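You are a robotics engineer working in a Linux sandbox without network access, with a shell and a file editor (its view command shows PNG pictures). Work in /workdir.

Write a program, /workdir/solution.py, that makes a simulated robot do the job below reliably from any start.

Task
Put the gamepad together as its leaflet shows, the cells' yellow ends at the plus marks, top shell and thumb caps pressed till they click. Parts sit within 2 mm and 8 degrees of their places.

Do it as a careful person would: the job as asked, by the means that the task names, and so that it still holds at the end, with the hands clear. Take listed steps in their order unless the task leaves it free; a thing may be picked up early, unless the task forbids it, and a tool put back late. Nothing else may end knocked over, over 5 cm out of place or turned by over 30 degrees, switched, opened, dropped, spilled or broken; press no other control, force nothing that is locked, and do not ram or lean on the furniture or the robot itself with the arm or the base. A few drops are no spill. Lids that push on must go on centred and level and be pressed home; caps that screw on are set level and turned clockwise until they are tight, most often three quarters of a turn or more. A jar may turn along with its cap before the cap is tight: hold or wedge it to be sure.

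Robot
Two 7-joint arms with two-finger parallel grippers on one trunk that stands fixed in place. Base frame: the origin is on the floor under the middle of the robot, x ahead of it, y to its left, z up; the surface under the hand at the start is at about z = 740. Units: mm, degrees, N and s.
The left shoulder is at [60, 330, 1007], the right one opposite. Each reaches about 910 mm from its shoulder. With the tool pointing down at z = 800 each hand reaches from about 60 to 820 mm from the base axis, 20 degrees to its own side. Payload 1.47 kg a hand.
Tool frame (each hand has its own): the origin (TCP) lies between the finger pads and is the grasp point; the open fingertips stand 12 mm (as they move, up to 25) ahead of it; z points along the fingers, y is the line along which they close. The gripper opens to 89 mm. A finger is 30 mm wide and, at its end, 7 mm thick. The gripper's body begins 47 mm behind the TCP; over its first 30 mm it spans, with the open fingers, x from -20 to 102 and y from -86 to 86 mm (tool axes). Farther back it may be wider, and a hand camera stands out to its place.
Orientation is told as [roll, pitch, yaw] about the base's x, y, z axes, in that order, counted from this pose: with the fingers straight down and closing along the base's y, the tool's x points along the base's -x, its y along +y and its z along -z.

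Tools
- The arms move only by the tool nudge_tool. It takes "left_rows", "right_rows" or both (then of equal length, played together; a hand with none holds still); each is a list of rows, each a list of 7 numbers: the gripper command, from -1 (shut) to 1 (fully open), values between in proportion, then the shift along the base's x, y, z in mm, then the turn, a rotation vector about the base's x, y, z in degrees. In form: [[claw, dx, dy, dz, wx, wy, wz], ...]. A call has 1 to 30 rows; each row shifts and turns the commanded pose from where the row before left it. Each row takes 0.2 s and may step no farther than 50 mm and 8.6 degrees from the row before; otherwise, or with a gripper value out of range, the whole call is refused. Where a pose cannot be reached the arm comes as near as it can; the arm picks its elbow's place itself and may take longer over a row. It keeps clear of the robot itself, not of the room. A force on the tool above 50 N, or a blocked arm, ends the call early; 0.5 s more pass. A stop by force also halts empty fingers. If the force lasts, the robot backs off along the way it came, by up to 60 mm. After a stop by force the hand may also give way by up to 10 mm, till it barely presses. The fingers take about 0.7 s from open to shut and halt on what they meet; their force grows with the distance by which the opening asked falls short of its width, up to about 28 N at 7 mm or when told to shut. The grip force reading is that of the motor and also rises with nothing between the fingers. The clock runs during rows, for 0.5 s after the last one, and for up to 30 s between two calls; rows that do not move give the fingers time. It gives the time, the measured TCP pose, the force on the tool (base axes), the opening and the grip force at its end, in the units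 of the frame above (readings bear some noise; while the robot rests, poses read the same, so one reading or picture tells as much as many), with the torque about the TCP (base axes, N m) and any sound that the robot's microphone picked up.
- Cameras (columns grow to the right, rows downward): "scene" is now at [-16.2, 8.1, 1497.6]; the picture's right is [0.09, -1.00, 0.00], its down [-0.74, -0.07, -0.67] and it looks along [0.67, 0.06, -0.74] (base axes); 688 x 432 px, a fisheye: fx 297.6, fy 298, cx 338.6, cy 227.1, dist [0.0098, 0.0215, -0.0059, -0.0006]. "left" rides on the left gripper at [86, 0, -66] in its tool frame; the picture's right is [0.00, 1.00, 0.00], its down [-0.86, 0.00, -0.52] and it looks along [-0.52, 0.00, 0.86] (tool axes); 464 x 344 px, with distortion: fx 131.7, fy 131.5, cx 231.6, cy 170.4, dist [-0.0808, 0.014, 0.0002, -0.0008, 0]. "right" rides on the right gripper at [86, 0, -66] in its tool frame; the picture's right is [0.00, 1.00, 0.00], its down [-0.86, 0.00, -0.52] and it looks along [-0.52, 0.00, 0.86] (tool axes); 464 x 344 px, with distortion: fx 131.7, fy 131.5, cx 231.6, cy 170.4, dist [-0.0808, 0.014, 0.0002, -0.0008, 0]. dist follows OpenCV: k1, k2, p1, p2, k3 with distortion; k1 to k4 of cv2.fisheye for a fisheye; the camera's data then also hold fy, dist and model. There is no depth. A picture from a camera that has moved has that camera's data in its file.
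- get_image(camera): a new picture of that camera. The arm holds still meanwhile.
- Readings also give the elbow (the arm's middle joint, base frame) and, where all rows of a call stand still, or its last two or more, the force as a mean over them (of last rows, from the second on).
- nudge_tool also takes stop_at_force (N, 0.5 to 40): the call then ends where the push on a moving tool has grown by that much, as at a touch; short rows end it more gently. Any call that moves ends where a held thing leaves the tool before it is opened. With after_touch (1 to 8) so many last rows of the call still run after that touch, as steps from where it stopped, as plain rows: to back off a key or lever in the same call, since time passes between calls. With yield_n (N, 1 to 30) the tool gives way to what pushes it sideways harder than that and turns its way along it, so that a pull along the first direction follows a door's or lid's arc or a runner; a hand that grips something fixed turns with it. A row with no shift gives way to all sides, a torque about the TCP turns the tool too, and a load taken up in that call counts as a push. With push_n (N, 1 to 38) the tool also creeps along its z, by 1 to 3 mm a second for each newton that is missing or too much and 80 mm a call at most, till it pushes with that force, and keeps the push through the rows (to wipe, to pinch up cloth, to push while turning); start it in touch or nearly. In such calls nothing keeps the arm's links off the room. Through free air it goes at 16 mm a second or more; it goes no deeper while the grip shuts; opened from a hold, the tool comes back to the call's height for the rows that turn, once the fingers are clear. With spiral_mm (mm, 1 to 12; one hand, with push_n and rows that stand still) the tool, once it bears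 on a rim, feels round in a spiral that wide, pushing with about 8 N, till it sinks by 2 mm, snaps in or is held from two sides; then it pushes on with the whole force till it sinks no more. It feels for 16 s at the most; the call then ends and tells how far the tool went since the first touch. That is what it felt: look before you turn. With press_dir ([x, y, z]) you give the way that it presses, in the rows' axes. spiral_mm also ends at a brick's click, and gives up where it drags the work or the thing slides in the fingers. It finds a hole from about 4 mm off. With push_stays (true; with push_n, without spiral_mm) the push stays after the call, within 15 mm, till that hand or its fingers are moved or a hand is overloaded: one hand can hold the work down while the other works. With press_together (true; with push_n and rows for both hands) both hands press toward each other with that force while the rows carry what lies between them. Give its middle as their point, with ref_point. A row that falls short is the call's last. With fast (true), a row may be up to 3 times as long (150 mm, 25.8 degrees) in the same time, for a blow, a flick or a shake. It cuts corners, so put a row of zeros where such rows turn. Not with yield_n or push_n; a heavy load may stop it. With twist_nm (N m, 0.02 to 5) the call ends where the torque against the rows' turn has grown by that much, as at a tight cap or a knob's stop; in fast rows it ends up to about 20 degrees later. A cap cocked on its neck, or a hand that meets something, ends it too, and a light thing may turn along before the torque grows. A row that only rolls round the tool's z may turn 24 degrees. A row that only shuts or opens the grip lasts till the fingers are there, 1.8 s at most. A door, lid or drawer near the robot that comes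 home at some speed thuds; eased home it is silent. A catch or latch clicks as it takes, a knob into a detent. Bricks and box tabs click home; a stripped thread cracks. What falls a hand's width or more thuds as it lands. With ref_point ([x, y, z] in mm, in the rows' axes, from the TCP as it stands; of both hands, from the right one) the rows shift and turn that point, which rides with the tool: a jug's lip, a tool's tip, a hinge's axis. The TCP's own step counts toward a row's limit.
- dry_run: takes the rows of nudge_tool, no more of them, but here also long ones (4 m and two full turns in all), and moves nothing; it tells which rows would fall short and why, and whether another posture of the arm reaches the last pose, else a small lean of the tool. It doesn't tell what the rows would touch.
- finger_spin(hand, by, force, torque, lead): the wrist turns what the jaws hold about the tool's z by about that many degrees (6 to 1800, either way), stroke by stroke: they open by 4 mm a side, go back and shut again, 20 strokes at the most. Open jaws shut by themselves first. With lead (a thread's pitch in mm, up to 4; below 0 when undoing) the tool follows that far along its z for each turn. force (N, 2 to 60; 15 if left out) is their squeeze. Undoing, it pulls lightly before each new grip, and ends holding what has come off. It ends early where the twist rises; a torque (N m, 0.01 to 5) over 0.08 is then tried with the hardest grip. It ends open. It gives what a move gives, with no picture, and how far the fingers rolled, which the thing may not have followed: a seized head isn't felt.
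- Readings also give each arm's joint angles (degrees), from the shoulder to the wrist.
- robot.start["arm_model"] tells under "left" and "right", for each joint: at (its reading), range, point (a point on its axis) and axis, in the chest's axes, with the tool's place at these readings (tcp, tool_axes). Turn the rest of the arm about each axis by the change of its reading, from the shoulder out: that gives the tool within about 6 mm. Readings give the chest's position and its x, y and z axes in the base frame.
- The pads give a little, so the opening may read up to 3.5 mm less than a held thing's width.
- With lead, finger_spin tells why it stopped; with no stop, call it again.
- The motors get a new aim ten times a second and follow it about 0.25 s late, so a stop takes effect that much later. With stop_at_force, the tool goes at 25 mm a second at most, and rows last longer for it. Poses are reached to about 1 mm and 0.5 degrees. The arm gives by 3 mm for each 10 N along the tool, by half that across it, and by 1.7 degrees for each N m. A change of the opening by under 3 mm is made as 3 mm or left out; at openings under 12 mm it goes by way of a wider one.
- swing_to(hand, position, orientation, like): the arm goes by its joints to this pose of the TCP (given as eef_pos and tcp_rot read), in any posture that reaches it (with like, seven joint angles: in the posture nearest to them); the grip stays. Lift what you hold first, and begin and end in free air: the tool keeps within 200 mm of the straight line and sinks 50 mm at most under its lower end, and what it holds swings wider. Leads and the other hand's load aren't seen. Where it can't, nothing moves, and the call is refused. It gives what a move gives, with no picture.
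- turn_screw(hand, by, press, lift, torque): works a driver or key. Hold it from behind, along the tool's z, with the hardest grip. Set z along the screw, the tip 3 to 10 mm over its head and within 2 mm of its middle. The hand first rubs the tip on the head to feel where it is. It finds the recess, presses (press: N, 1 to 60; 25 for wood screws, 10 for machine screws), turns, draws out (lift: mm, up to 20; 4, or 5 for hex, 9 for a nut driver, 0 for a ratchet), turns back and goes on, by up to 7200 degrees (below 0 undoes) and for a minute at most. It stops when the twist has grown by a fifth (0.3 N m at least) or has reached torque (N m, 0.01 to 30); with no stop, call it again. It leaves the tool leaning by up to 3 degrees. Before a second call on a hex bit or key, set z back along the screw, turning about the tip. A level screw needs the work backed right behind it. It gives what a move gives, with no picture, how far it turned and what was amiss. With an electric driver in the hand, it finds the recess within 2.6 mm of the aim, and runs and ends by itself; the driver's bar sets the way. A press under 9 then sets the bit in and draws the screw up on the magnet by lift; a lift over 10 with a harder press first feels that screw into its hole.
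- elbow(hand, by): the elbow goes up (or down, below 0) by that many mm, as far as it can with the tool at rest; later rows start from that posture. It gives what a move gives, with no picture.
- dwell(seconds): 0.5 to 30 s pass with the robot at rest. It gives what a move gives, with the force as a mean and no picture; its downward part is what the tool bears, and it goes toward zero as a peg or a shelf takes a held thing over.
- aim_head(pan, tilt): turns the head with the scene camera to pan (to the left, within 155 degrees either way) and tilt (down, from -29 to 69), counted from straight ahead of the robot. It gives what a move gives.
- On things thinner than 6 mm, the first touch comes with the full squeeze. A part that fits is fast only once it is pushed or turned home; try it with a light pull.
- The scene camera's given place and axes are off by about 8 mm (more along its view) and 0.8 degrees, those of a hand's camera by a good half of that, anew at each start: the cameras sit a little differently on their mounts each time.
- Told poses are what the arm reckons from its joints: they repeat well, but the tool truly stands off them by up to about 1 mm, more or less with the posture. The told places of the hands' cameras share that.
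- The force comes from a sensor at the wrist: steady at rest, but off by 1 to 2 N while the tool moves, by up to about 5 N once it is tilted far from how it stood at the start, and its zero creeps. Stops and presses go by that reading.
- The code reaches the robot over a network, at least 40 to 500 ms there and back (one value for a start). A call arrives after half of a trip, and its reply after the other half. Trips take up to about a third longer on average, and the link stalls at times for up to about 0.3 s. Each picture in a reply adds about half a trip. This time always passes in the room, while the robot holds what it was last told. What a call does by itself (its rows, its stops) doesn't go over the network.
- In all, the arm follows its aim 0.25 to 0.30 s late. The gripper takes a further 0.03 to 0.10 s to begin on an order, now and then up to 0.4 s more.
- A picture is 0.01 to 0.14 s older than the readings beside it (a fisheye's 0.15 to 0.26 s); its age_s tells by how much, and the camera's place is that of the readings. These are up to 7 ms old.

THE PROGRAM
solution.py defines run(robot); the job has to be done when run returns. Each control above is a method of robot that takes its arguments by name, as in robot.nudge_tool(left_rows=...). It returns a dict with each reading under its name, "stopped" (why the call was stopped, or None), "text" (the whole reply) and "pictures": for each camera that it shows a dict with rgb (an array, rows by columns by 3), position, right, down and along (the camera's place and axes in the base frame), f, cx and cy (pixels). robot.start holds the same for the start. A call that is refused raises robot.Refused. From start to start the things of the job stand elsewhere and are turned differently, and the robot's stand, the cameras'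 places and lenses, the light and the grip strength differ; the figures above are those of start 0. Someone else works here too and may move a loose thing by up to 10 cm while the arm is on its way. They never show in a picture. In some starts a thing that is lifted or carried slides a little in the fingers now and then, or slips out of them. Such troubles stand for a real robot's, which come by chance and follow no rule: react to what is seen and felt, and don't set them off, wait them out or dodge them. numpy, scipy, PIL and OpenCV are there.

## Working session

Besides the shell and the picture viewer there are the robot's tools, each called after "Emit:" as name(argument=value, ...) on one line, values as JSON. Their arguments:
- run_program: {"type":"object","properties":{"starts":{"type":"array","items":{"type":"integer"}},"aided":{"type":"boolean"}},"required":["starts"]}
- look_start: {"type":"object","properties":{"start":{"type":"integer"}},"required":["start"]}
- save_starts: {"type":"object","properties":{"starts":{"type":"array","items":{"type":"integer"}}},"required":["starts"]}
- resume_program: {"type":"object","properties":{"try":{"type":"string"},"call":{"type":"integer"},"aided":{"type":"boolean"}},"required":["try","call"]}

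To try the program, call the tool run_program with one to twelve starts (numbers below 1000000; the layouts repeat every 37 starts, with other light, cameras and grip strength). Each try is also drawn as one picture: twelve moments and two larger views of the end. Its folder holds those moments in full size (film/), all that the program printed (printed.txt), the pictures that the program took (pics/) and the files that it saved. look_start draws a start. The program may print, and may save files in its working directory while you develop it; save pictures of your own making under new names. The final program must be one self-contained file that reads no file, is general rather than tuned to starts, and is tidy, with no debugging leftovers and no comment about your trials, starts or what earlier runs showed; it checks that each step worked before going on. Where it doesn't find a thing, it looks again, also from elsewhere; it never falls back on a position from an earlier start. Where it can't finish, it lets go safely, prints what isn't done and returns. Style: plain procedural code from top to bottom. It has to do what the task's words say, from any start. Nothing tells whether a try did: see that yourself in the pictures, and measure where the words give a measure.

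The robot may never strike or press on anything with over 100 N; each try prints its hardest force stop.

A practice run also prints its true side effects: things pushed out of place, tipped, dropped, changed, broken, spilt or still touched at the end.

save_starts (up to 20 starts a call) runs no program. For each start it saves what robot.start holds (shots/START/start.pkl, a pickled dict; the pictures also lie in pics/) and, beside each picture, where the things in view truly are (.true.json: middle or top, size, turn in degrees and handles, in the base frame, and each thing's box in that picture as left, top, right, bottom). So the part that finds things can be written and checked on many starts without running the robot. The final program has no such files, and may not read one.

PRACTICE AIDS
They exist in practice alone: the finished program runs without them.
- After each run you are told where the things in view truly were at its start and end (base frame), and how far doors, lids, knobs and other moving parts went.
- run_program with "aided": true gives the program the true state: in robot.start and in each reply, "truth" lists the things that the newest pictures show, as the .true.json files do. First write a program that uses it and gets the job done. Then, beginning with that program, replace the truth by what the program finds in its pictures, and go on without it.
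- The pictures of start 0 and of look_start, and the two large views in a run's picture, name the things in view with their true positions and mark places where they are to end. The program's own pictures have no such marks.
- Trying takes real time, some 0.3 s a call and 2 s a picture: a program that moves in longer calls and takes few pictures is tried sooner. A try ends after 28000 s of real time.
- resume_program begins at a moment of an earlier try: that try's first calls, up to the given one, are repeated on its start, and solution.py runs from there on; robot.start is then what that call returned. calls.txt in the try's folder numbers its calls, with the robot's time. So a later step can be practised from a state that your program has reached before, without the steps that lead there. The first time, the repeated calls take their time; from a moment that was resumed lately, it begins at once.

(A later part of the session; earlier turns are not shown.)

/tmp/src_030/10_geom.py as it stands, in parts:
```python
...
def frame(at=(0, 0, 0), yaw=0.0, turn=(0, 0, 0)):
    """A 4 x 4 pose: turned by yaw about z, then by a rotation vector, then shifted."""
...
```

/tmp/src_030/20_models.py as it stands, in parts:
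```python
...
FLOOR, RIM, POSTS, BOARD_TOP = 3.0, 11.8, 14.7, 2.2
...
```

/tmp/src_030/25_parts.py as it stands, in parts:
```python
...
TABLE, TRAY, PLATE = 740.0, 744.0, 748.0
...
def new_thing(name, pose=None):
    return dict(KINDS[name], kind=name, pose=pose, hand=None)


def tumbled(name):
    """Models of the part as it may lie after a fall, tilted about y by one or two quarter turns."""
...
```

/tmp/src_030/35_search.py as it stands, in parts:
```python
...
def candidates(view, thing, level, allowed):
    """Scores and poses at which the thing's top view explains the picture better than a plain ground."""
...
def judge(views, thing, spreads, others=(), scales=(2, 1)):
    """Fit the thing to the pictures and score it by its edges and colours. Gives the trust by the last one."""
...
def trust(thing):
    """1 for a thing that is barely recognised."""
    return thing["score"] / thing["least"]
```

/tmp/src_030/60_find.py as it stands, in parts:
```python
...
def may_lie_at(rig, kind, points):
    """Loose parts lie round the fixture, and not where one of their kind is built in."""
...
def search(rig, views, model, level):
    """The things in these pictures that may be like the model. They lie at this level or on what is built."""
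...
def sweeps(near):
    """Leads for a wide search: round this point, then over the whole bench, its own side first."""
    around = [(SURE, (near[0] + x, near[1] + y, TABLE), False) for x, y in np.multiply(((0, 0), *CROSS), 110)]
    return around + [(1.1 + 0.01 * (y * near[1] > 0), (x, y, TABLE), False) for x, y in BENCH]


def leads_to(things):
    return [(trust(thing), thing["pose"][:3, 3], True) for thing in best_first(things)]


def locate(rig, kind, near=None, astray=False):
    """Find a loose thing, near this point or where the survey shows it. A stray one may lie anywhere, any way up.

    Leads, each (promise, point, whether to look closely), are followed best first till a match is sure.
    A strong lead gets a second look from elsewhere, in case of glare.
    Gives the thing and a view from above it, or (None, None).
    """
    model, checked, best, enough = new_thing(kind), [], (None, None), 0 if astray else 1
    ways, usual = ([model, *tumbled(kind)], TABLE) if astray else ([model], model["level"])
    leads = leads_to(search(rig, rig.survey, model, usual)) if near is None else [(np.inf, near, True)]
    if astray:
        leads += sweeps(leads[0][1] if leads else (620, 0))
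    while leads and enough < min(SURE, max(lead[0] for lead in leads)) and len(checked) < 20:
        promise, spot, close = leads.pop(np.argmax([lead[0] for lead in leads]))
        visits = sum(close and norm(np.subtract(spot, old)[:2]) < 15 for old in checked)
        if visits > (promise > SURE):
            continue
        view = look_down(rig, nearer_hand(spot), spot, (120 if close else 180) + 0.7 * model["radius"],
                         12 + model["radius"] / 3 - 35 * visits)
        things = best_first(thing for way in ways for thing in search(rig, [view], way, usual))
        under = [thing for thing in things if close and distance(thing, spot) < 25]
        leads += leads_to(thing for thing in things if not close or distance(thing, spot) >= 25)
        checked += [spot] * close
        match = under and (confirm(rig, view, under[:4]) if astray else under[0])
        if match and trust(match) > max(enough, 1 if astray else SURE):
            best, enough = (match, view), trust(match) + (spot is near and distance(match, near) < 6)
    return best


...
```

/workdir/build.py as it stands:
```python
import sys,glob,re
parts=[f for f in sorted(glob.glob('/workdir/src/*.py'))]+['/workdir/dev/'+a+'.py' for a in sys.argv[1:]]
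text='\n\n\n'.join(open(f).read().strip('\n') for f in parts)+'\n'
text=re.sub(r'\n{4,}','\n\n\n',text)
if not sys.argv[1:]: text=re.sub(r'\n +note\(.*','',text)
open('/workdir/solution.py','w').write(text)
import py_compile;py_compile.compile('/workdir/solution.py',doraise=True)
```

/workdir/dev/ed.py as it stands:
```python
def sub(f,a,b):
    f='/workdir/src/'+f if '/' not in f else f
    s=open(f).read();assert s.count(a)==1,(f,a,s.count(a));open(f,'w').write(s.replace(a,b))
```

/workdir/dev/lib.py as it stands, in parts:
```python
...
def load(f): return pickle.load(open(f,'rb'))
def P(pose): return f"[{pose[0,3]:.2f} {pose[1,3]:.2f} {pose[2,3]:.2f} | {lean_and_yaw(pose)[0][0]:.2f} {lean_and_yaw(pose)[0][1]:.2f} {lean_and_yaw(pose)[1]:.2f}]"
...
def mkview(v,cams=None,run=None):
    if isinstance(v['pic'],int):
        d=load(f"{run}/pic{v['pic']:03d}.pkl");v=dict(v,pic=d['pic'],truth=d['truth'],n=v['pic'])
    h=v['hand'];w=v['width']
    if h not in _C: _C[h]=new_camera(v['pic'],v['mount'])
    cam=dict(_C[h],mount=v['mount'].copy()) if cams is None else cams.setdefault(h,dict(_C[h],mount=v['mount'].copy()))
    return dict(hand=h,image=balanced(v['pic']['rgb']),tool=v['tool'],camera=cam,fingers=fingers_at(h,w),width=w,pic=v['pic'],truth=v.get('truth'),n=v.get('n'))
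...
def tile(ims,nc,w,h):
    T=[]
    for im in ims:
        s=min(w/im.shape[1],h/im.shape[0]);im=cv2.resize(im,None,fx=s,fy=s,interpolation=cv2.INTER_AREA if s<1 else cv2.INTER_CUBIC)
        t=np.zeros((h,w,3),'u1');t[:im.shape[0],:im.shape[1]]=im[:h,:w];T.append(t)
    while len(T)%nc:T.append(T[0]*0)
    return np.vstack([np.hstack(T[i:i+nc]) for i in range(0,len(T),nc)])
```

```bash
cd /workdir && python3 dev/sd.py 030
```

```text
== 030_start15
 board c51: FALL(628.2 60.1 803.6) rejected {71 665 99 749 -87/5} <f9 ok q0 667 100 748 -87/5 1.5> fetch [664.4 144.2 765.1 | 5.1 0.6 -86.9] 50 50 laid 0 [432. 30. 740.] {85 431 29 743 -90/0} <f10 ok q0 433 29 743 -90/2 1.5> FALL(515.1 29.6 804.1) rejected {105 457 31 743 -90/0} <f15 ok q0 458 31 743 -90/2 1.5> t1.5 p-0.2
 top shell c126: FALL(593.6 34.3 829.0) rejected {146 633 23 771 -92/29} (14 looks) <f25 ok q0 634 23 772 -92/28 1.9> fetch [604.3 85.9 791.5 | -5.7 1.8 162.8] 38 39 laid 0 [432. 30. 740.] {186 431 29 751 -95/0} <f26 ok q0 433 29 752 -95/1 1.8> t2.7 p1.9 p0.5
== 030_start16
 board c51: FALL(595.8 -49.1 796.7) rejected {72 624 -44 766 -88/1} (24 looks) FAILED board
== 030_start18
 board c51: FALL(631.9 33.8 804.2) rejected {71 674 89 749 -96/5} <f9 ok q0 674 89 748 -96/5 1.5> fetch [673.9 89.6 761.9 | 0.0 0.0 -96.1] 50 50 laid 0 [430. -20. 740.] {86 433 -19 743 -90/0} <f10 ok q0 433 -19 743 -90/2 1.6> FALL(535.4 -19.2 804.1) rejected {106 474 -17 743 -88/0} <f15 ok q0 474 -16 743 -88/2 1.6> t1.5 p0.1
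 top shell c127: FALL(709.7 -47.0 808.3) rejected {147 729 -27 751 -169/0} <f25 ok q0 729 -28 752 -169/0 2.1> t1.6 p1.8 p0.5
```

```bash
cd /workdir && grep -n "STEP board" -A 60 runs/030_start16/log.txt | cut -c1-200 | sed -n 8,50p; ls runs/030_start16 | head -50 | tr '\n' ' '; cat dev/lib.py | head -60
```

```text
18-  c58 [769.8 162.3 771.8 | -3.7 -1.0 -73.9] F[-0.1, 0.1, -0.3] w49.6  
19-   NOTE let fall 15 of 16 [595.8 -49.1 796.7 | -3.8 -0.2 -89.8]
20-  c61 [595.7 -48.6 796.4 | -3.7 -0.2 -89.8] F[-0.1, 0.3, -0.1] w0.0  
21-  c62 [595.7 -48.6 796.4 | -3.7 -0.2 -89.8] F[0.0, 0.3, -0.3] w4.1  
22-   fit006 [0.] board [596.6 -69.8 762.7 | 0.0 0.0 -89.4] d[0.3, 0.4, 0.0, 0.0, 0.0, 0.4]
23-      JUDGE 0.00
24-   fit007 [0.07] board [599.2 -66.6 762.7 | 0.0 0.0 -90.4] d[-2.9, 3.0, 0.0, 0.0, 0.0, -0.6]
25-      JUDGE 0.15
26-   fit008 [0.14] board [600.6 -71.4 762.7 | 0.0 0.0 -89.8] d[1.9, 4.4, 0.0, 0.0, 0.0, -0.0]
27-      JUDGE 0.30
28-   NOTE rejected
29-   TRUE 72 [624, -44, 766] yaw -88.0 tilt 1 z [762.0, 770.0]
30-   SEARCH board [72] [625.2 -44.2 740.0 | 0.0 0.0 -88.5] 1 0.72
31-   SEARCH board [74] [623.9 -42.5 740.0 | 0.0 0.0 -88.3] 1 1.39
32-   SEARCH board [76] none
33-   SEARCH board [78] [623.5 -42.9 748.3 | 0.0 0.0 -88.1] 1 1.59
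34-   SEARCH board [80] none
35-   SEARCH board [83] [638.2 -71.3 740.0 | 0.0 0.0 -102.5] 1 0.61
36-   SEARCH board [86] [624.9 -42.7 740.0 | 0.0 0.0 -88.0] 1 1.71
37-   SEARCH board [88] [578.4 -177.6 740.0 | 0.0 0.0 179.4] 2 0.69
38-   SEARCH board [90] none
39-   SEARCH board [92] none
40-   SEARCH board [94] [625.4 -42.8 740.0 | 0.0 0.0 -88.0] 1 1.71
41-   SEARCH board [96] none
42-   SEARCH board [98] [540.3 -220.8 740.0 | 0.0 0.0 88.5] 2 0.71
43-   SEARCH board [100] [623.7 -43.2 748.3 | 0.0 0.0 -88.2] 1 1.66
44-   SEARCH board [103] none
45-   SEARCH board [105] none
46-   SEARCH board [107] [626.3 -43.3 740.0 | 0.0 0.0 -87.6] 1 1.55
47-   SEARCH board [109] none
48-   SEARCH board [111] none
49-   SEARCH board [113] [624.6 -43.6 748.3 | 0.0 0.0 -88.0] 1 1.74
50-   SEARCH board [116] none
51-   SEARCH board [118] none
52-   SEARCH board [120] none
53-   SEARCH board [122] none
54-FAILED board
calls.txt film film.png fit001.pkl fit002.pkl fit003.pkl fit004.pkl fit005.pkl fit006.pkl fit007.pkl fit008.pkl log.txt pic006.pkl pic008.pkl pic010.pkl pic013.pkl pic015.pkl pic017.pkl pic020.pkl pic022.pkl pic024.pkl pic026.pkl pic028.pkl pic030.pkl pic037.pkl pic039.pkl pic041.pkl pic043.pkl pic045.pkl pic051.pkl pic053.pkl pic055.pkl pic065.pkl pic067.pkl pic069.pkl pic072.pkl pic074.pkl pic076.pkl pic078.pkl pic080.pkl pic083.pkl pic086.pkl pic088.pkl pic090.pkl pic092.pkl pic094.pkl pic096.pkl pic098.pkl pic100.pkl pic103.pkl import sys,glob,os,pickle,time
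for _f in sorted(glob.glob('/workdir/src/*.py')): exec(compile(open(_f).read(),_f,'exec'))
np.set_printoptions(precision=2, suppress=True, linewidth=200)
def load(f): return pickle.load(open(f,'rb'))
def P(pose): return f"[{pose[0,3]:.2f} {pose[1,3]:.2f} {pose[2,3]:.2f} | {lean_and_yaw(pose)[0][0]:.2f} {lean_and_yaw(pose)[0][1]:.2f} {lean_and_yaw(pose)[1]:.2f}]"
_C={}
def mkview(v,cams=None,run=None):
    if isinstance(v['pic'],int):
        d=load(f"{run}/pic{v['pic']:03d}.pkl");v=dict(v,pic=d['pic'],truth=d['truth'],n=v['pic'])
    h=v['hand'];w=v['width']
    if h not in _C: _C[h]=new_camera(v['pic'],v['mount'])
    cam=dict(_C[h],mount=v['mount'].copy()) if cams is None else cams.setdefault(h,dict(_C[h],mount=v['mount'].copy()))
    return dict(hand=h,image=balanced(v['pic']['rgb']),tool=v['tool'],camera=cam,fingers=fingers_at(h,w),width=w,pic=v['pic'],truth=v.get('truth'),n=v.get('n'))
def fingers_at(h,w): return [dict(mesh=FINGER,hand=h,pose=frame(yaw=y)@frame((0,w/2,-tip_drop(w)))) for y in(0,180)]
def mkthing(b): return dict(new_thing(b['kind']) if b.get('way') is None else tumbled(b['kind'])[b['way']],pose=b['pose'].copy(),hand=b['hand'],pivot=b['pivot'])
def loadfit(f):
    r=load(f);cams={}
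    return [mkview(v,cams,os.path.dirname(f)) for v in r['views']],[(mkthing(b),s) for b,s in r['loose']],[mkthing(b) for b in r['scenery'] if b['kind']],r['k']
def overlay(view,bodies,n=1):
    box=window(view,bodies[:n],1)
    if box is None: return []
    col,near,own=draw(view,bodies+view['fingers'],box)
    im=cv2.resize(view['image'][box[1]:box[3],box[0]:box[2]],None,fx=3,fy=3,interpolation=cv2.INTER_CUBIC)
    g=lambda x:(255*np.clip(x/1.25,0,1)**.65).astype('u1')[...,::-1].copy()
    e=np.zeros(own.shape,bool);e[:,1:]|=np.abs(col[:,1:,1]-col[:,:-1,1])>.03;e[1:]|=np.abs(col[1:,:,1]-col[:-1,:,1])>.03
    a=g(im);b=a.copy();b[e]=(b[e]*.4+np.array([255,0,255])*.6)
    return [a[::-1,::-1],b[::-1,::-1]]
def tile(ims,nc,w,h):
    T=[]
    for im in ims:
        s=min(w/im.shape[1],h/im.shape[0]);im=cv2.resize(im,None,fx=s,fy=s,interpolation=cv2.INTER_AREA if s<1 else cv2.INTER_CUBIC)
        t=np.zeros((h,w,3),'u1');t[:im.shape[0],:im.shape[1]]=im[:h,:w];T.append(t)
    while len(T)%nc:T.append(T[0]*0)
    return np.vstack([np.hstack(T[i:i+nc]) for i in range(0,len(T),nc)])
```

```bash
cd /workdir && export OMP_NUM_THREADS=1 OPENBLAS_NUM_THREADS=1 && cat dev/ev.py | head -40; cat > dev/t10.py <<'E'
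exec(open('/workdir/dev/lib.py').read())
run='/workdir/runs/030_start16'
st=load(sorted(glob.glob(run+'/state*'))[-1])
rig=SimpleNamespace(built={n:new_thing(k,p) for n,(k,p) in st['built'].items()})
for n in (72,74,76,78,80):
    d=load(f'{run}/pic{n:03d}.pkl');v=mkview(d['view'],None,run)
    m=new_thing('board')
    for lv in (740,755):
        c=candidates(v,m,lv,lambda p:may_lie_at(rig,'board',p))
        print(n,lv,P(v['tool']),[(round(float(s),2),P(p)) for s,p in c[:2]])
        print('    ',[(round(trust(t),2),P(t['pose'])) for t in search(rig,[v],m,lv)])
E
python3 dev/t10.py
```

```text
# usage: ev.py kind runs... : every stored view with that kind in a fit, scored against truth
from lib import *
import lib
NAMES={'speaker':'speaker','motor':'rumble motor','cell':'battery cell','board':'gamepad board','stick module':'plug-in stick module','direction pad':'direction pad','menu strip':'menu key strip','button pad':'button pad','top shell':'top shell','thumb cap':'red thumb cap'}
def cases(kd,runs):
    for run in [r for a in runs for r in sorted(glob.glob(f'/workdir/runs/{a}*'))]:
        lib._C.clear();done=set()
        for f in sorted(glob.glob(run+'/fit*.pkl')):
            r=load(f);b,sp=r['loose'][0]
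            if b['kind']!=kd or not isinstance(r['views'][0]['pic'],int): continue
            key=tuple(v['pic'] for v in r['views'])
            if key in done: continue
            done.add(key)
            V,L,S,k=loadfit(f);th=L[0][0];v=V[-1]
            pose=v['tool']@th['pose'] if b['hand'] else th['pose']
            T=[t for t in v['truth'] or [] if t['name']==NAMES[kd]]
            if not T: continue
            t=min(T,key=lambda t:norm(t['centre'][:2]-pose[:2,3]))
            if norm(t['centre'][:2]-pose[:2,3])>6: continue
            if b['hand']: what='held'
            elif t['tilt']>2: continue
            elif t['foot_top_z'][0]>KINDS[kd]['level']+2: what='seat'
            elif len(V)==2: what='pick'
            else: continue
            if what!='held': th['pivot']=frame((0,0,th['height']/2))
            yield what,f,V,th,S,t
def err(v,th,t):
    pose=v['tool']@th['pose'] if th['hand'] else th['pose']
    e=inv(level(v['tool']))[:3,:3]@(carry(pose,(0,0,th['height']/2))-t['centre'])
    return [*e,wrap(yaw_of(pose)-t['yaw'],th['period'] or 1e-3)]
if __name__=='__main__':
    kd=sys.argv[1];R={};rng=np.random.default_rng(0)
    for what,f,V,th,S,t in cases(kd,sys.argv[2:]):
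        p0=frame((*t['centre'][:2],t['foot_top_z'][0]),t['yaw'])@frame((*rng.normal(0,.7,2),0),rng.normal(0,3))
        if what=='pick':
            for nm,views in (('nadir',V[:1]),('hover',V[1:]),('both',V)):
                th['pose']=p0.copy();j=judge(views,th,(3,3,0,0,0,8),S);R.setdefault(nm,[]).append(err(views[-1],th,t)+[j,likeness(views[-1],th,S)])
        elif what=='seat':
            th['pose']=p0.copy();j=judge(V[-1:],th,(2,2,0,0,0,5),S);R.setdefault(what,[]).append(err(V[-1],th,t)+[j,likeness(V[-1],th,S)])
        else:
72 740 [603.50 -115.70 844.88 | 0.10 0.00 -89.60] [(0.48, '[629.89 -46.85 740.00 | 0.00 0.00 -90.00]')]
     [(np.float64(0.72), '[625.16 -44.23 740.00 | 0.00 0.00 -88.47]')]
72 755 [603.50 -115.70 844.88 | 0.10 0.00 -89.60] [(0.63, '[625.56 -42.52 755.00 | 0.00 0.00 -90.00]')]
     [(np.float64(1.65), '[624.21 -42.82 755.00 | 0.00 0.00 -88.17]')]
74 740 [603.90 -115.90 905.48 | 0.10 -0.10 -89.60] [(0.47, '[625.85 -42.72 740.00 | 0.00 0.00 -90.00]'), (0.37, '[816.50 17.94 740.00 | 0.00 0.00 -90.00]')]
     [(np.float64(1.39), '[623.90 -42.47 740.00 | 0.00 0.00 -88.26]')]
74 755 [603.90 -115.90 905.48 | 0.10 -0.10 -89.60] [(0.55, '[625.85 -42.72 755.00 | 0.00 0.00 -90.00]'), (0.41, '[760.17 -29.72 755.00 | 0.00 0.00 10.00]')]
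     [(np.float64(1.39), '[623.89 -42.46 755.00 | 0.00 0.00 -88.25]')]
76 740 [631.20 -89.70 845.38 | 0.10 -0.10 -89.60] [(0.5, '[622.82 -51.18 740.00 | 0.00 0.00 -90.00]'), (0.37, '[774.47 -38.18 740.00 | 0.00 0.00 10.00]')]
     []
76 755 [631.20 -89.70 845.38 | 0.10 -0.10 -89.60] [(0.57, '[622.82 -42.51 755.00 | 0.00 0.00 -90.00]'), (0.43, '[761.47 -33.85 755.00 | 0.00 0.00 10.00]')]
     [(np.float64(1.55), '[624.25 -42.95 755.00 | 0.00 0.00 -88.00]')]
78 740 [713.70 -116.20 905.18 | 0.10 -0.00 -90.10] [(0.57, '[615.15 -47.28 740.00 | 0.00 0.00 -90.00]'), (0.4, '[827.46 -90.61 740.00 | 0.00 0.00 -110.00]')]
     [(np.float64(1.59), '[623.51 -42.93 748.28 | 0.00 0.00 -88.13]')]
78 755 [713.70 -116.20 905.18 | 0.10 -0.00 -90.10] [(0.66, '[619.49 -42.95 755.00 | 0.00 0.00 -90.00]'), (0.4, '[805.80 -142.60 755.00 | 0.00 0.00 90.00]')]
     [(np.float64(1.59), '[623.50 -42.93 755.00 | 0.00 0.00 -88.10]')]
80 740 [630.30 -125.20 853.48 | 0.10 -0.00 -90.10] [(0.41, '[622.74 -47.61 740.00 | 0.00 0.00 -90.00]')]
     []
80 755 [630.30 -125.20 853.48 | 0.10 -0.00 -90.10] [(0.47, '[622.74 -43.28 755.00 | 0.00 0.00 -90.00]'), (0.4, '[761.40 -30.28 755.00 | 0.00 0.00 10.00]')]
     [(np.float64(1.49), '[623.78 -42.80 755.00 | 0.00 0.00 -88.18]')]
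```

```bash
cd /workdir && cat dev/ed.py && python3 - <<'E'
exec(open('dev/ed.py').read())
sub('src/60_find.py','''    ways, usual = ([model, *tumbled(kind)], TABLE) if astray else ([model], model["level"])
    leads = leads_to(search(rig, rig.survey, model, usual)) if near is None else [(np.inf, near, True)]
    if astray:
        leads += sweeps(leads[0][1] if leads else (620, 0))
''','''    ways = [(model, TABLE if astray else model["level"])]
    leads = leads_to(search(rig, rig.survey, *ways[0])) if near is None else [(np.inf, near, True)]
    if astray:
        ways += [(model, PLATE + RIM)] if model["large"] else [(way, TABLE) for way in tumbled(kind)]
        leads += sweeps(leads[0][1] if leads else (620, 0))
''')
sub('src/60_find.py','search(rig, [view], way, usual))','search(rig, [view], *way))')
E
python3 build.py hooks drop
```

```text
def sub(f,a,b):
    f='/workdir/src/'+f if '/' not in f else f
    s=open(f).read();assert s.count(a)==1,(f,a,s.count(a));open(f,'w').write(s.replace(a,b))
```

Emit:
run_program(starts=[16,19,20], aided=true)

```text
start 16: the program ran to its end; ended at 335 s after 170 calls; force stops 0; side effects: none; picture: runs/031_start16/film.png
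truly, at the start (base frame, mm): rumble motor middle [673.0, 150.0, 754.0], turned -104.0 degrees; battery cell middle [601.0, 141.0, 749.0], turned -104.0 degrees; rumble motor middle [661.0, 99.0, 754.0], turned -104.0 degrees; battery cell middle [562.0, 150.0, 749.0], turned -104.0 degrees; speaker middle [634.0, 132.0, 749.0], turned -104.0 degrees; gamepad board middle [776.0, 141.0, 755.0], turned -74.0 degrees; plug-in stick module middle [682.0, -218.0, 756.0], turned -91.0 degrees; plug-in stick module middle [682.0, -272.0, 756.0], turned -91.0 degrees; direction pad middle [560.0, -216.0, 754.0], turned -91.0 degrees; button pad middle [560.0, -270.0, 755.0], turned -91.0 degrees; menu key strip middle [620.0, -244.0, 754.0], turned -91.0 degrees; top shell middle [726.0, -63.0, 751.0], turned 157.0 degrees; green plug middle [541.0, -375.0, 746.0], turned -180.0 degrees; yellow plug middle [584.0, -375.0, 746.0], turned -180.0 degrees; lower shell middle [580.0, -70.0, 758.0], turned -90.0 degrees; keys tray middle [654.0, -244.0, 744.0], turned -91.0 degrees
truly, at the end (base frame, mm): battery cell middle [601.0, 141.0, 749.0], turned -104.0 degrees; rumble motor middle [661.0, 99.0, 754.0], turned -104.0 degrees; battery cell middle [562.0, 150.0, 749.0], turned -104.0 degrees; gamepad board middle [596.0, -69.0, 766.0], turned -90.0 degrees; plug-in stick module middle [682.0, -218.0, 756.0], turned -91.0 degrees; plug-in stick module middle [682.0, -272.0, 756.0], turned -91.0 degrees; direction pad middle [560.0, -216.0, 754.0], turned -91.0 degrees; button pad middle [560.0, -270.0, 755.0], turned -91.0 degrees; menu key strip middle [620.0, -244.0, 754.0], turned -91.0 degrees; top shell middle [581.0, -69.0, 771.0], turned -90.0 degrees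; red thumb cap middle [746.0, -220.0, 751.0], turned -91.0 degrees; red thumb cap middle [746.0, -272.0, 751.0], turned -91.0 degrees; green plug middle [541.0, -375.0, 746.0], turned -180.0 degrees; yellow plug middle [584.0, -375.0, 746.0], turned -180.0 degrees; red plug middle [627.0, -375.0, 746.0], turned -180.0 degrees; blue plug middle [670.0, -375.0, 746.0], turned -180.0 degrees
The gamepad is together.

start 19: the program ran to its end; ended at 382 s after 191 calls; force stops 0; side effects: none; picture: runs/031_start19/film.png
truly, at the start (base frame, mm): rumble motor middle [639.0, 311.0, 754.0], turned -81.0 degrees; battery cell middle [576.0, 275.0, 749.0], turned -81.0 degrees; rumble motor middle [647.0, 260.0, 754.0], turned -81.0 degrees; battery cell middle [536.0, 269.0, 749.0], turned -81.0 degrees; speaker middle [609.0, 281.0, 749.0], turned -81.0 degrees; gamepad board middle [758.0, 297.0, 755.0], turned -84.0 degrees; plug-in stick module middle [654.0, -78.0, 756.0], turned -87.0 degrees; plug-in stick module middle [657.0, -132.0, 756.0], turned -87.0 degrees; direction pad middle [532.0, -84.0, 754.0], turned -87.0 degrees; button pad middle [535.0, -138.0, 755.0], turned -87.0 degrees; menu key strip middle [593.0, -108.0, 754.0], turned -87.0 degrees; top shell middle [702.0, 105.0, 751.0], turned -89.0 degrees; red thumb cap middle [721.0, -127.0, 751.0], turned -87.0 degrees; inner parts tray middle [588.0, 277.0, 744.0], turned -81.0 degrees; lower shell middle [580.0, 80.0, 758.0], turned -90.0 degrees; green plug middle [541.0, -225.0, 746.0], turned -180.0 degrees
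truly, at the end (base frame, mm): rumble motor middle [639.0, 311.0, 754.0], turned -81.0 degrees; battery cell middle [576.0, 275.0, 749.0], turned -81.0 degrees; rumble motor middle [647.0, 260.0, 754.0], turned -81.0 degrees; battery cell middle [536.0, 269.0, 749.0], turned -81.0 degrees; speaker middle [609.0, 281.0, 749.0], turned -81.0 degrees; gamepad board middle [596.0, 79.0, 766.0], turned -90.0 degrees; plug-in stick module middle [657.0, -132.0, 756.0], turned -87.0 degrees; direction pad middle [532.0, -84.0, 754.0], turned -87.0 degrees; button pad middle [535.0, -138.0, 755.0], turned -87.0 degrees; menu key strip middle [593.0, -108.0, 754.0], turned -87.0 degrees; top shell middle [581.0, 80.0, 771.0], turned -90.0 degrees; green plug middle [541.0, -225.0, 746.0], turned -180.0 degrees; inner parts tray middle [588.0, 277.0, 744.0], turned -81.0 degrees; yellow plug middle [584.0, -225.0, 746.0], turned -180.0 degrees; red plug middle [627.0, -225.0, 746.0], turned -180.0 degrees; blue plug middle [670.0, -225.0, 746.0], turned -180.0 degrees
The gamepad is together.

start 20: the program ran to its end; ended at 387 s after 181 calls; force stops 0; side effects: none; picture: runs/031_start20/film.png
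truly, at the start (base frame, mm): rumble motor middle [611.0, 222.0, 754.0], turned -83.0 degrees; battery cell middle [546.0, 189.0, 749.0], turned -83.0 degrees; rumble motor middle [617.0, 171.0, 754.0], turned -83.0 degrees; battery cell middle [506.0, 184.0, 749.0], turned -83.0 degrees; speaker middle [580.0, 193.0, 749.0], turned -83.0 degrees; gamepad board middle [709.0, 171.0, 755.0], turned -92.0 degrees; plug-in stick module middle [621.0, -153.0, 756.0], turned -89.0 degrees; plug-in stick module middle [623.0, -207.0, 756.0], turned -89.0 degrees; direction pad middle [499.0, -156.0, 754.0], turned -89.0 degrees; button pad middle [501.0, -210.0, 755.0], turned -89.0 degrees; menu key strip middle [560.0, -182.0, 754.0], turned -89.0 degrees; top shell middle [693.0, 5.0, 751.0], turned 98.0 degrees; red thumb cap middle [685.0, -153.0, 751.0], turned -89.0 degrees; red thumb cap middle [687.0, -205.0, 751.0], turned -89.0 degrees; inner parts tray middle [558.0, 190.0, 744.0], turned -83.0 degrees; lower shell middle [530.0, -20.0, 758.0], turned -90.0 degrees
truly, at the end (base frame, mm): rumble motor middle [611.0, 222.0, 754.0], turned -83.0 degrees; battery cell middle [546.0, 189.0, 749.0], turned -83.0 degrees; rumble motor middle [617.0, 171.0, 754.0], turned -83.0 degrees; battery cell middle [506.0, 184.0, 749.0], turned -83.0 degrees; speaker middle [580.0, 193.0, 749.0], turned -83.0 degrees; gamepad board middle [416.0, -7.0, 743.0], turned -92.0 degrees; plug-in stick module middle [621.0, -153.0, 756.0], turned -89.0 degrees; plug-in stick module middle [623.0, -207.0, 756.0], turned -89.0 degrees; direction pad middle [499.0, -156.0, 754.0], turned -89.0 degrees; button pad middle [501.0, -210.0, 755.0], turned -89.0 degrees; menu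 key strip middle [560.0, -182.0, 754.0], turned -89.0 degrees; top shell middle [693.0, 5.0, 751.0], turned 98.0 degrees; red thumb cap middle [685.0, -153.0, 751.0], turned -89.0 degrees; red thumb cap middle [687.0, -205.0, 751.0], turned -89.0 degrees; green plug middle [491.0, -325.0, 746.0], turned -180.0 degrees; yellow plug middle [534.0, -325.0, 746.0], turned -180.0 degrees
Not put in: board, left stick, right stick, direction pad, menu strip, button pad, top shell, left cap, right cap
```

```bash
cd /workdir && python3 dev/sd.py 031; grep -n "STEP board" -A 200 runs/031_start20/log.txt | grep -v "none" | cut -c1-170 | sed -n 25,90p
```

```text
== 031_start16
 board c51: FALL(596.4 -66.7 797.3) rejected {72 624 -37 766 -86/1} (3 looks) <f9 ok q0 625 -36 765 -87/1 1.6 1.6> fetch [623.8 9.5 780.5 | -0.4 6.0 -86.6] 50 50 laid 0 [431. -70. 740.] {86 430 -70 743 -89/0} <f11 ok q0 431 -69 742 -89/2 1.6 1.6> FALL(534.3 -69.6 804.2) rejected {106 481 -69 743 -89/0} <f17 ok q0 481 -68 743 -89/1 1.6 1.6> t1.5 p-0.0
 top shell c127: FALL(702.5 -76.0 809.1) rejected {147 714 -69 751 172/0} <f28 ok q0 714 -69 751 172/0 2.0 2.0> t3.3 p1.9 p0.4
== 031_start19
 board c51: FALL(721.2 247.0 803.9) rejected {71 771 297 755 -83/0} <f10 ok q0 771 298 754 -84/1 1.7 1.7> FALL(649.8 146.0 804.6) rejected {93 689 194 763 -87/10} (3 looks) <f16 ok q0 690 194 763 -87/10 1.7 1.7> fetch [690.2 196.2 775.1 | -9.8 2.5 -87.2] 50 50 laid 0 [431. 80. 740.] {109 432 79 743 -91/0} <f17 ok q0 433 79 743 -91/2 1.5 1.5> t1.8 p-0.1
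 top shell c128: FALL(594.4 79.3 822.2) rejected {148 630 83 771 -89/29} (6 looks) <f28 ok q0 630 82 771 -89/28 1.8> fetch [652.3 87.2 780.1 | -31.6 25.3 98.7] 59 72 laid 0 [431. 80. 740.] {168 431 79 751 -90/0} <f30 ok q0 431 79 751 -90/0 1.8 1.8> t2.0 p1.6 p0.6
== 031_start20
 board c51: FALL(545.6 -19.1 804.2) rejected {72 606 31 752 -76/20} (4 looks) <f10 ok q0 606 31 751 -76/21 1.7 1.7> fetch [579.3 79.5 778.8 | -29.0 -7.5 104.5] 20 74 laid 0 [381. -20. 740.] {92 384 -20 743 -91/0} <f12 ok q0 384 -19 743 -91/2 1.6 1.6> FALL(546.8 -20.0 804.6) rejected {112 462 -19 753 -90/24} (8 looks) <f18 ok q0 463 -18 753 -90/22 1.8 1.8 0.6> fetch [478.3 -19.5 778.5 | 30.0 0.1 -89.8] 17 79 laid 0 [381. -20. 740.] {138 416 -7 743 -92/0} (24 looks) FAILED board
35-   SEARCH board [76] [605.3 31.6 759.8 | 0.0 0.0 -75.5] 1 1.43
36-   SEARCH board [79] [606.9 31.4 740.0 | 0.0 0.0 -75.5] 1 1.1
37-   SEARCH board [79] [607.0 31.4 759.8 | 0.0 0.0 -75.6] 1 1.07
38-   fit009 [0.79 0.81] board [605.4 30.9 748.3 | -5.1 20.3 -75.5] d[0.1, -0.5, 8.1, -21.0, 0.2, -0.0]
39-      JUDGE 1.76
40-   fit010 [0.79 0.81] board [605.4 30.9 748.3 | -5.1 20.3 -75.5] d[0.1, -0.6, -11.7, -20.9, 0.1, 0.1]
41-      JUDGE 1.76
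42-   RIVALS False [('stick module', 684.0, -50.0), ('stick module', 682.0, -51.0), ('stick module', 684.0, -51.0), ('stick module', 683.0, -51.0), ('top shell', 693.0, 5
43-   CONFIRM f10 ok q0 606 31 751 -76/21 1.7 1.7
44-   NOTE fetch [579.3 79.5 778.8 | -29.0 -7.5 104.5] 20 74
45-  c83 [580.1 79.6 778.8 | -29.1 -7.7 104.6] F[-0.7, -0.3, 0.2] w88.8 {'stop_at_force': 4} 
46-  c84 [580.6 79.3 781.1 | -29.0 -7.9 104.4] F[-0.7, -0.8, 3.0] w19.7  
47-  c87 [357.6 33.7 772.5 | -30.8 -19.3 84.3] F[-0.3, 0.3, 0.8] w19.7 {'stop_at_force': 3} stopped in row 5 (left hand): touch
48-  c88 [357.9 33.2 773.1 | -30.8 -19.3 84.3] F[-0.6, 1.1, 2.7] w24.8  
49-   NOTE laid 0 [381. -20. 740.]
50-   TRUE 92 [384, -20, 743] yaw -91.0 tilt 0 z [740.0, 747.0]
51-   SEARCH board [92] [383.9 -19.1 740.0 | 0.0 0.0 -90.9] 1 1.55
52-   SEARCH board [92] [383.9 -19.1 759.8 | 0.0 0.0 -90.9] 1 1.55
53-   fit011 [0.71 0.76] board [383.7 -19.1 739.5 | -0.5 2.2 -90.9] d[-0.0, -0.1, -20.3, -2.2, -0.5, -0.1]
54-      JUDGE 1.66
55-   fit012 [0.71 0.76] board [383.7 -19.1 739.5 | -0.4 2.1 -90.9] d[-0.0, -0.0, -0.5, -2.1, -0.4, -0.0]
56-      JUDGE 1.66
57-   RIVALS False [('direction pad', 520.0, 1.0)]
58-   CONFIRM f12 ok q0 384 -19 743 -91/2 1.6 1.6
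59-   fit013 [0.71 0.74] board [384.0 -19.0 740.0 | 0.0 0.0 -90.8] d[-0.1, 0.1, 0.0, 0.0, 0.0, 0.1]
60-      JUDGE 1.61
61-  c97 [384.5 -18.5 773.3 | -0.1 0.1 -90.6] F[0.0, -0.1, 0.0] w64.0 {'stop_at_force': 5} 
62-  c98 [384.6 -18.4 761.6 | -0.1 0.1 -90.7] F[0.1, 0.0, 0.3] w64.0 {'stop_at_force': 5} 
63-  c99 [384.4 -18.6 763.2 | 0.0 0.0 -90.8] F[-0.8, -0.9, 6.0] w48.9  
64-   NOTE let fall 10 of 12 [546.8 -20.0 804.6 | -0.1 0.2 -90.1]
65-  c102 [546.5 -19.7 804.1 | 0.0 0.0 -90.1] F[0.1, -0.1, -0.5] w0.0  
66-  c103 [546.5 -19.8 804.0 | 0.0 0.0 -90.1] F[-0.2, 0.0, -0.3] w4.1  
67-   fit014 [0.08] board [545.3 -20.5 762.7 | 0.0 0.0 -89.7] d[0.5, -0.9, 0.0, 0.0, 0.0, 0.2]
68-      JUDGE 0.17
69-   fit015 [0.05] board [545.2 -19.8 762.7 | 0.0 0.0 -90.3] d[-0.2, -0.9, 0.0, 0.0, 0.0, -0.4]
70-      JUDGE 0.12
71-   fit016 [0.16] board [545.9 -22.5 762.7 | 0.0 0.0 -88.8] d[2.5, -0.3, 0.0, 0.0, 0.0, 1.1]
72-      JUDGE 0.36
73-   NOTE rejected
74-   TRUE 112 [462, -19, 753] yaw -90.0 tilt 24 z [740.0, 766.0]
75-   SEARCH board [112] [465.6 -18.9 740.0 | 0.0 0.0 -91.8] 1 0.68
76-   SEARCH board [112] [466.2 -18.2 759.8 | 0.0 0.0 -91.1] 1 0.78
77-   SEARCH board [114] [466.0 -18.5 740.0 | 0.0 0.0 -90.9] 4 0.93
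78-   SEARCH board [114] [466.7 -18.3 759.8 | 0.0 0.0 -90.8] 2 0.95
79-   SEARCH board [116] [543.1 -21.7 751.0 | 0.0 0.0 -89.6] 1 0.67
81-   SEARCH board [119] [466.8 -20.0 740.0 | 0.0 0.0 -91.7] 1 0.87
82-   SEARCH board [119] [466.7 -20.1 759.8 | 0.0 0.0 -91.6] 1 0.85
83-   SEARCH board [122] [463.7 -17.8 740.0 | 0.0 0.0 -89.0] 2 1.22
84-   SEARCH board [122] [463.7 -17.7 759.8 | 0.0 0.0 -88.9] 2 1.2
85-   SEARCH board [124] [465.9 -17.5 740.0 | 0.0 0.0 -87.8] 2 0.76
86-   SEARCH board [124] [465.9 -17.5 759.8 | 0.0 0.0 -87.6] 1 0.72
87-   SEARCH board [126] [464.0 -18.4 740.0 | 0.0 0.0 -91.6] 2 0.81
88-   SEARCH board [126] [463.3 -17.5 759.8 | 0.0 0.0 -88.7] 1 1.03
89-   fit017 [0.84 0.84] board [463.7 -18.0 750.0 | -0.1 -22.2 -89.8] d[0.4, -0.8, -10.1, 22.2, -0.4, -1.0]
90-      JUDGE 1.84
91-   fit018 [0.84 0.84] board [463.7 -18.0 750.0 | -0.1 -22.3 -89.8] d[-0.4, -1.5, 9.8, 22.3, 0.2, 1.8]
92-      JUDGE 1.84
93-   fit019 [0.27 0.25] board [463.6 -17.5 752.2 | 0.9 -13.1 90.1] d[0.4, 0.1, 12.1, -13.1, -0.9, 0.1]
94-      JUDGE 0.54
95-   RIVALS False [('direction pad', 500.0, -157.0)]
96-   CONFIRM f18 ok q0 463 -18 753 -90/22 1.8 1.8 0.6
97-   NOTE fetch [478.3 -19.5 778.5 | 30.0 0.1 -89.8] 17 79
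98-  c130 [478.3 -19.5 778.6 | 29.9 0.1 -89.6] F[0.2, 0.2, -0.3] w88.3 {'stop_at_force': 4} 
99-  c131 [478.5 -16.3 785.2 | 30.4 0.2 -89.1] F[-3.4, 1.4, 12.4] w3.2  
100-  c134 [408.9 -18.1 782.5 | 31.7 20.3 -95.2] F[0.4, 0.8, 3.6] w3.2 {'stop_at_force': 3} stopped in row 3 (right hand): touch
101-  c135 [408.5 -18.3 782.4 | 31.7 20.3 -95.1] F[0.3, 0.5, 3.8] w8.1  
```

```bash
cd /workdir && grep -n "STEP board" -A 200 runs/031_start20/log.txt | cut -c1-170 | sed -n 96,135p
```

```text
106-   SEARCH board [140] none
107-   SEARCH board [140] none
108-   SEARCH board [142] none
109-   SEARCH board [142] none
110-   SEARCH board [145] none
111-   SEARCH board [145] [482.9 129.3 759.8 | 0.0 0.0 -89.7] 1 0.66
112-   SEARCH board [148] none
113-   SEARCH board [148] none
114-   SEARCH board [150] none
115-   SEARCH board [150] none
116-   SEARCH board [152] none
117-   SEARCH board [152] none
118-   SEARCH board [154] [486.7 -206.1 740.0 | 0.0 0.0 88.5] 1 0.61
119-   SEARCH board [154] none
120-   SEARCH board [156] none
121-   SEARCH board [156] none
122-   SEARCH board [158] none
123-   SEARCH board [158] none
124-   SEARCH board [160] none
125-   SEARCH board [160] none
126-   SEARCH board [162] none
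127-   SEARCH board [162] none
128-   SEARCH board [165] none
129-   SEARCH board [165] none
130-   SEARCH board [167] none
131-   SEARCH board [167] none
132-   SEARCH board [169] none
133-   SEARCH board [169] [492.7 130.6 759.8 | 0.0 0.0 -85.9] 1 0.6
134-   SEARCH board [171] none
135-   SEARCH board [171] none
136-   SEARCH board [173] [489.8 127.9 740.0 | 0.0 0.0 -89.7] 1 0.61
137-   SEARCH board [173] none
138-   SEARCH board [175] none
139-   SEARCH board [175] none
140-   SEARCH board [177] none
141-   SEARCH board [177] none
142-   SEARCH board [180] none
143-   SEARCH board [180] none
144-FAILED board
```

```bash
cd /workdir && export OMP_NUM_THREADS=1 OPENBLAS_NUM_THREADS=1 && cat > dev/t10.py <<'E'
exec(open('/workdir/dev/lib.py').read())
run='/workdir/runs/031_start20'
st=load(sorted(glob.glob(run+'/state*'))[-1])
rig=SimpleNamespace(built={n:new_thing(k,p) for n,(k,p) in st['built'].items()})
ims=[]
for n in (138,140,142,145):
    d=load(f'{run}/pic{n:03d}.pkl');v=mkview(d['view'],None,run)
    m=new_thing('board');ims.append(d['pic']['rgb'][...,::-1])
    for lv in (740,):
        c=candidates(v,m,lv,lambda p:may_lie_at(rig,'board',p))
        print(n,lv,P(v['tool']),[(round(float(s),2),P(p)) for s,p in c[:2]])
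        t=new_thing('board',frame((416,-7,740),-92));print(judge([v],t,(6,6,5,0,0,12),[],(4,2,1)),P(t['pose']))
cv2.imwrite('dev/a.png',tile(ims,2,464,344))
E
python3 dev/t10.py
```

```text
138 740 [378.50 -78.00 838.59 | -0.20 0.10 -90.10] []
0.17694769346195718 [415.49 -3.47 748.05 | 0.00 0.00 -89.77]
140 740 [378.70 -78.60 898.19 | -0.20 0.10 -90.10] []
0.16653048603431037 [415.39 -3.17 745.95 | 0.00 0.00 -89.93]
142 740 [489.40 -77.60 898.49 | -0.20 0.10 -90.00] [(0.4, '[655.82 -101.92 740.00 | 0.00 0.00 180.00]'), (0.38, '[491.18 -201.57 740.00 | 0.00 0.00 90.00]')]
0.29459883985312085 [416.47 -3.30 745.75 | 0.00 0.00 -88.87]
145 740 [384.80 135.40 902.40 | 0.00 0.10 89.90] [(0.41, '[528.45 187.81 740.00 | 0.00 0.00 0.00]'), (0.36, '[489.45 122.82 740.00 | 0.00 0.00 -90.00]')]
0.22642452107823413 [415.46 -4.17 745.13 | 0.00 0.00 -89.49]
```

View /workdir/dev/a.png

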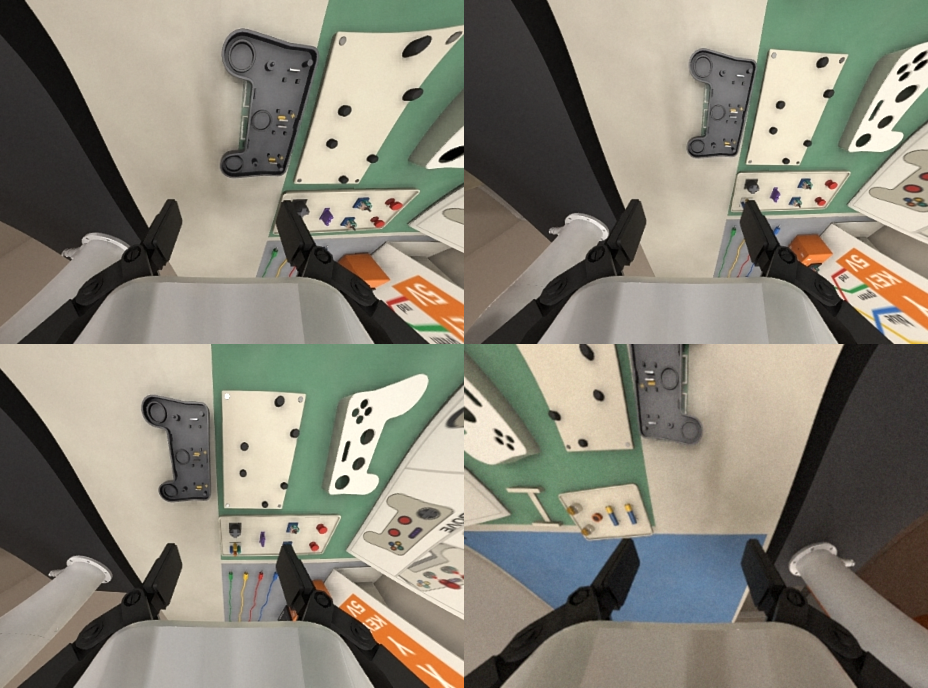

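```bash
cd /workdir && cat dev/tf.py; for r in runs/029* runs/030* runs/031*; do grep -A6 "NOTE fetch" $r/log.txt | awk -v r=$r '/NOTE fetch/{p=$(NF-1)" "$NF; getline; while($0 ~ /stop_at_force/ || $0 !~ /^  c/){ if((getline)<=0) break}; match($0,/w[0-9.]+/); printf "%s->%s; ", p, substr($0,RSTART+1,RLENGTH-1)}'; echo; done
```

```text
from bm import *
for a in sys.argv[1:]:
    r,n=a.split(':');run=sorted(glob.glob(f'/workdir/runs/{r}*'))[0];lib._C.clear()
    rec=load(f'{run}/fit{int(n):03d}.pkl');b=rec['loose'][0][0]
    if b['kind']=='menu strip' and b['way']==1: b['way']=0
    V=[mkview(v,{},run) for v in rec['views']];rig,s=rig_at(run,V[-1]['n']);part=mkthing(b)
    first=judge(V[-1:],dict(part),(5,5,0,0,0,8),scenery(rig,part))
    j=judge(V[::-1],part,(5,5,6,12,12,8),scenery(rig,part),(4,2,1));t=time.time()
    m=mistaken(rig,V[-1],part);t1=time.time()
    r=plan_fetch(rig,part,V[-1],frame(s['spare'],-90),[])
    print(a,part['kind'],P(part['pose']),f'{first:.2f} {j:.2f}',m,r and (P(r[0]@frame((0,0,-tip_drop(r[1])))),round(float(r[1]),1),round(float(r[2]),1)),round(t1-t,1),round(time.time()-t1,1))
18 18->0.0; 18 18->0.0; 27 83->0.0; 
9 23->0.0; 9 20->0.0; 14 25->0.0; 9 20->0.0; 16 24->0.0; 22 22->25.9; 19 19->0.0; 25 25->0.0; 32 32->0.0; 19 19->20.3; 18 18->18.0; 
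20 21->19.5; 45 76->0.0; 45 77->0.0; 0 99->0.0; 49 63->51.3; 35 66->27.9; 
23 23->22.0; 10 10->10.4; 20 21->20.8; 6 9->6.0; 59 59->59.1; 59 59->59.1; 15 15->15.2; 18 18->17.9; 
50 50->48.8; 38 39->38.0; 

50 50->49.3; 
50 50->48.8; 
50 50->49.6; 59 72->56.4; 
20 74->19.7; 17 79->3.2; 
```

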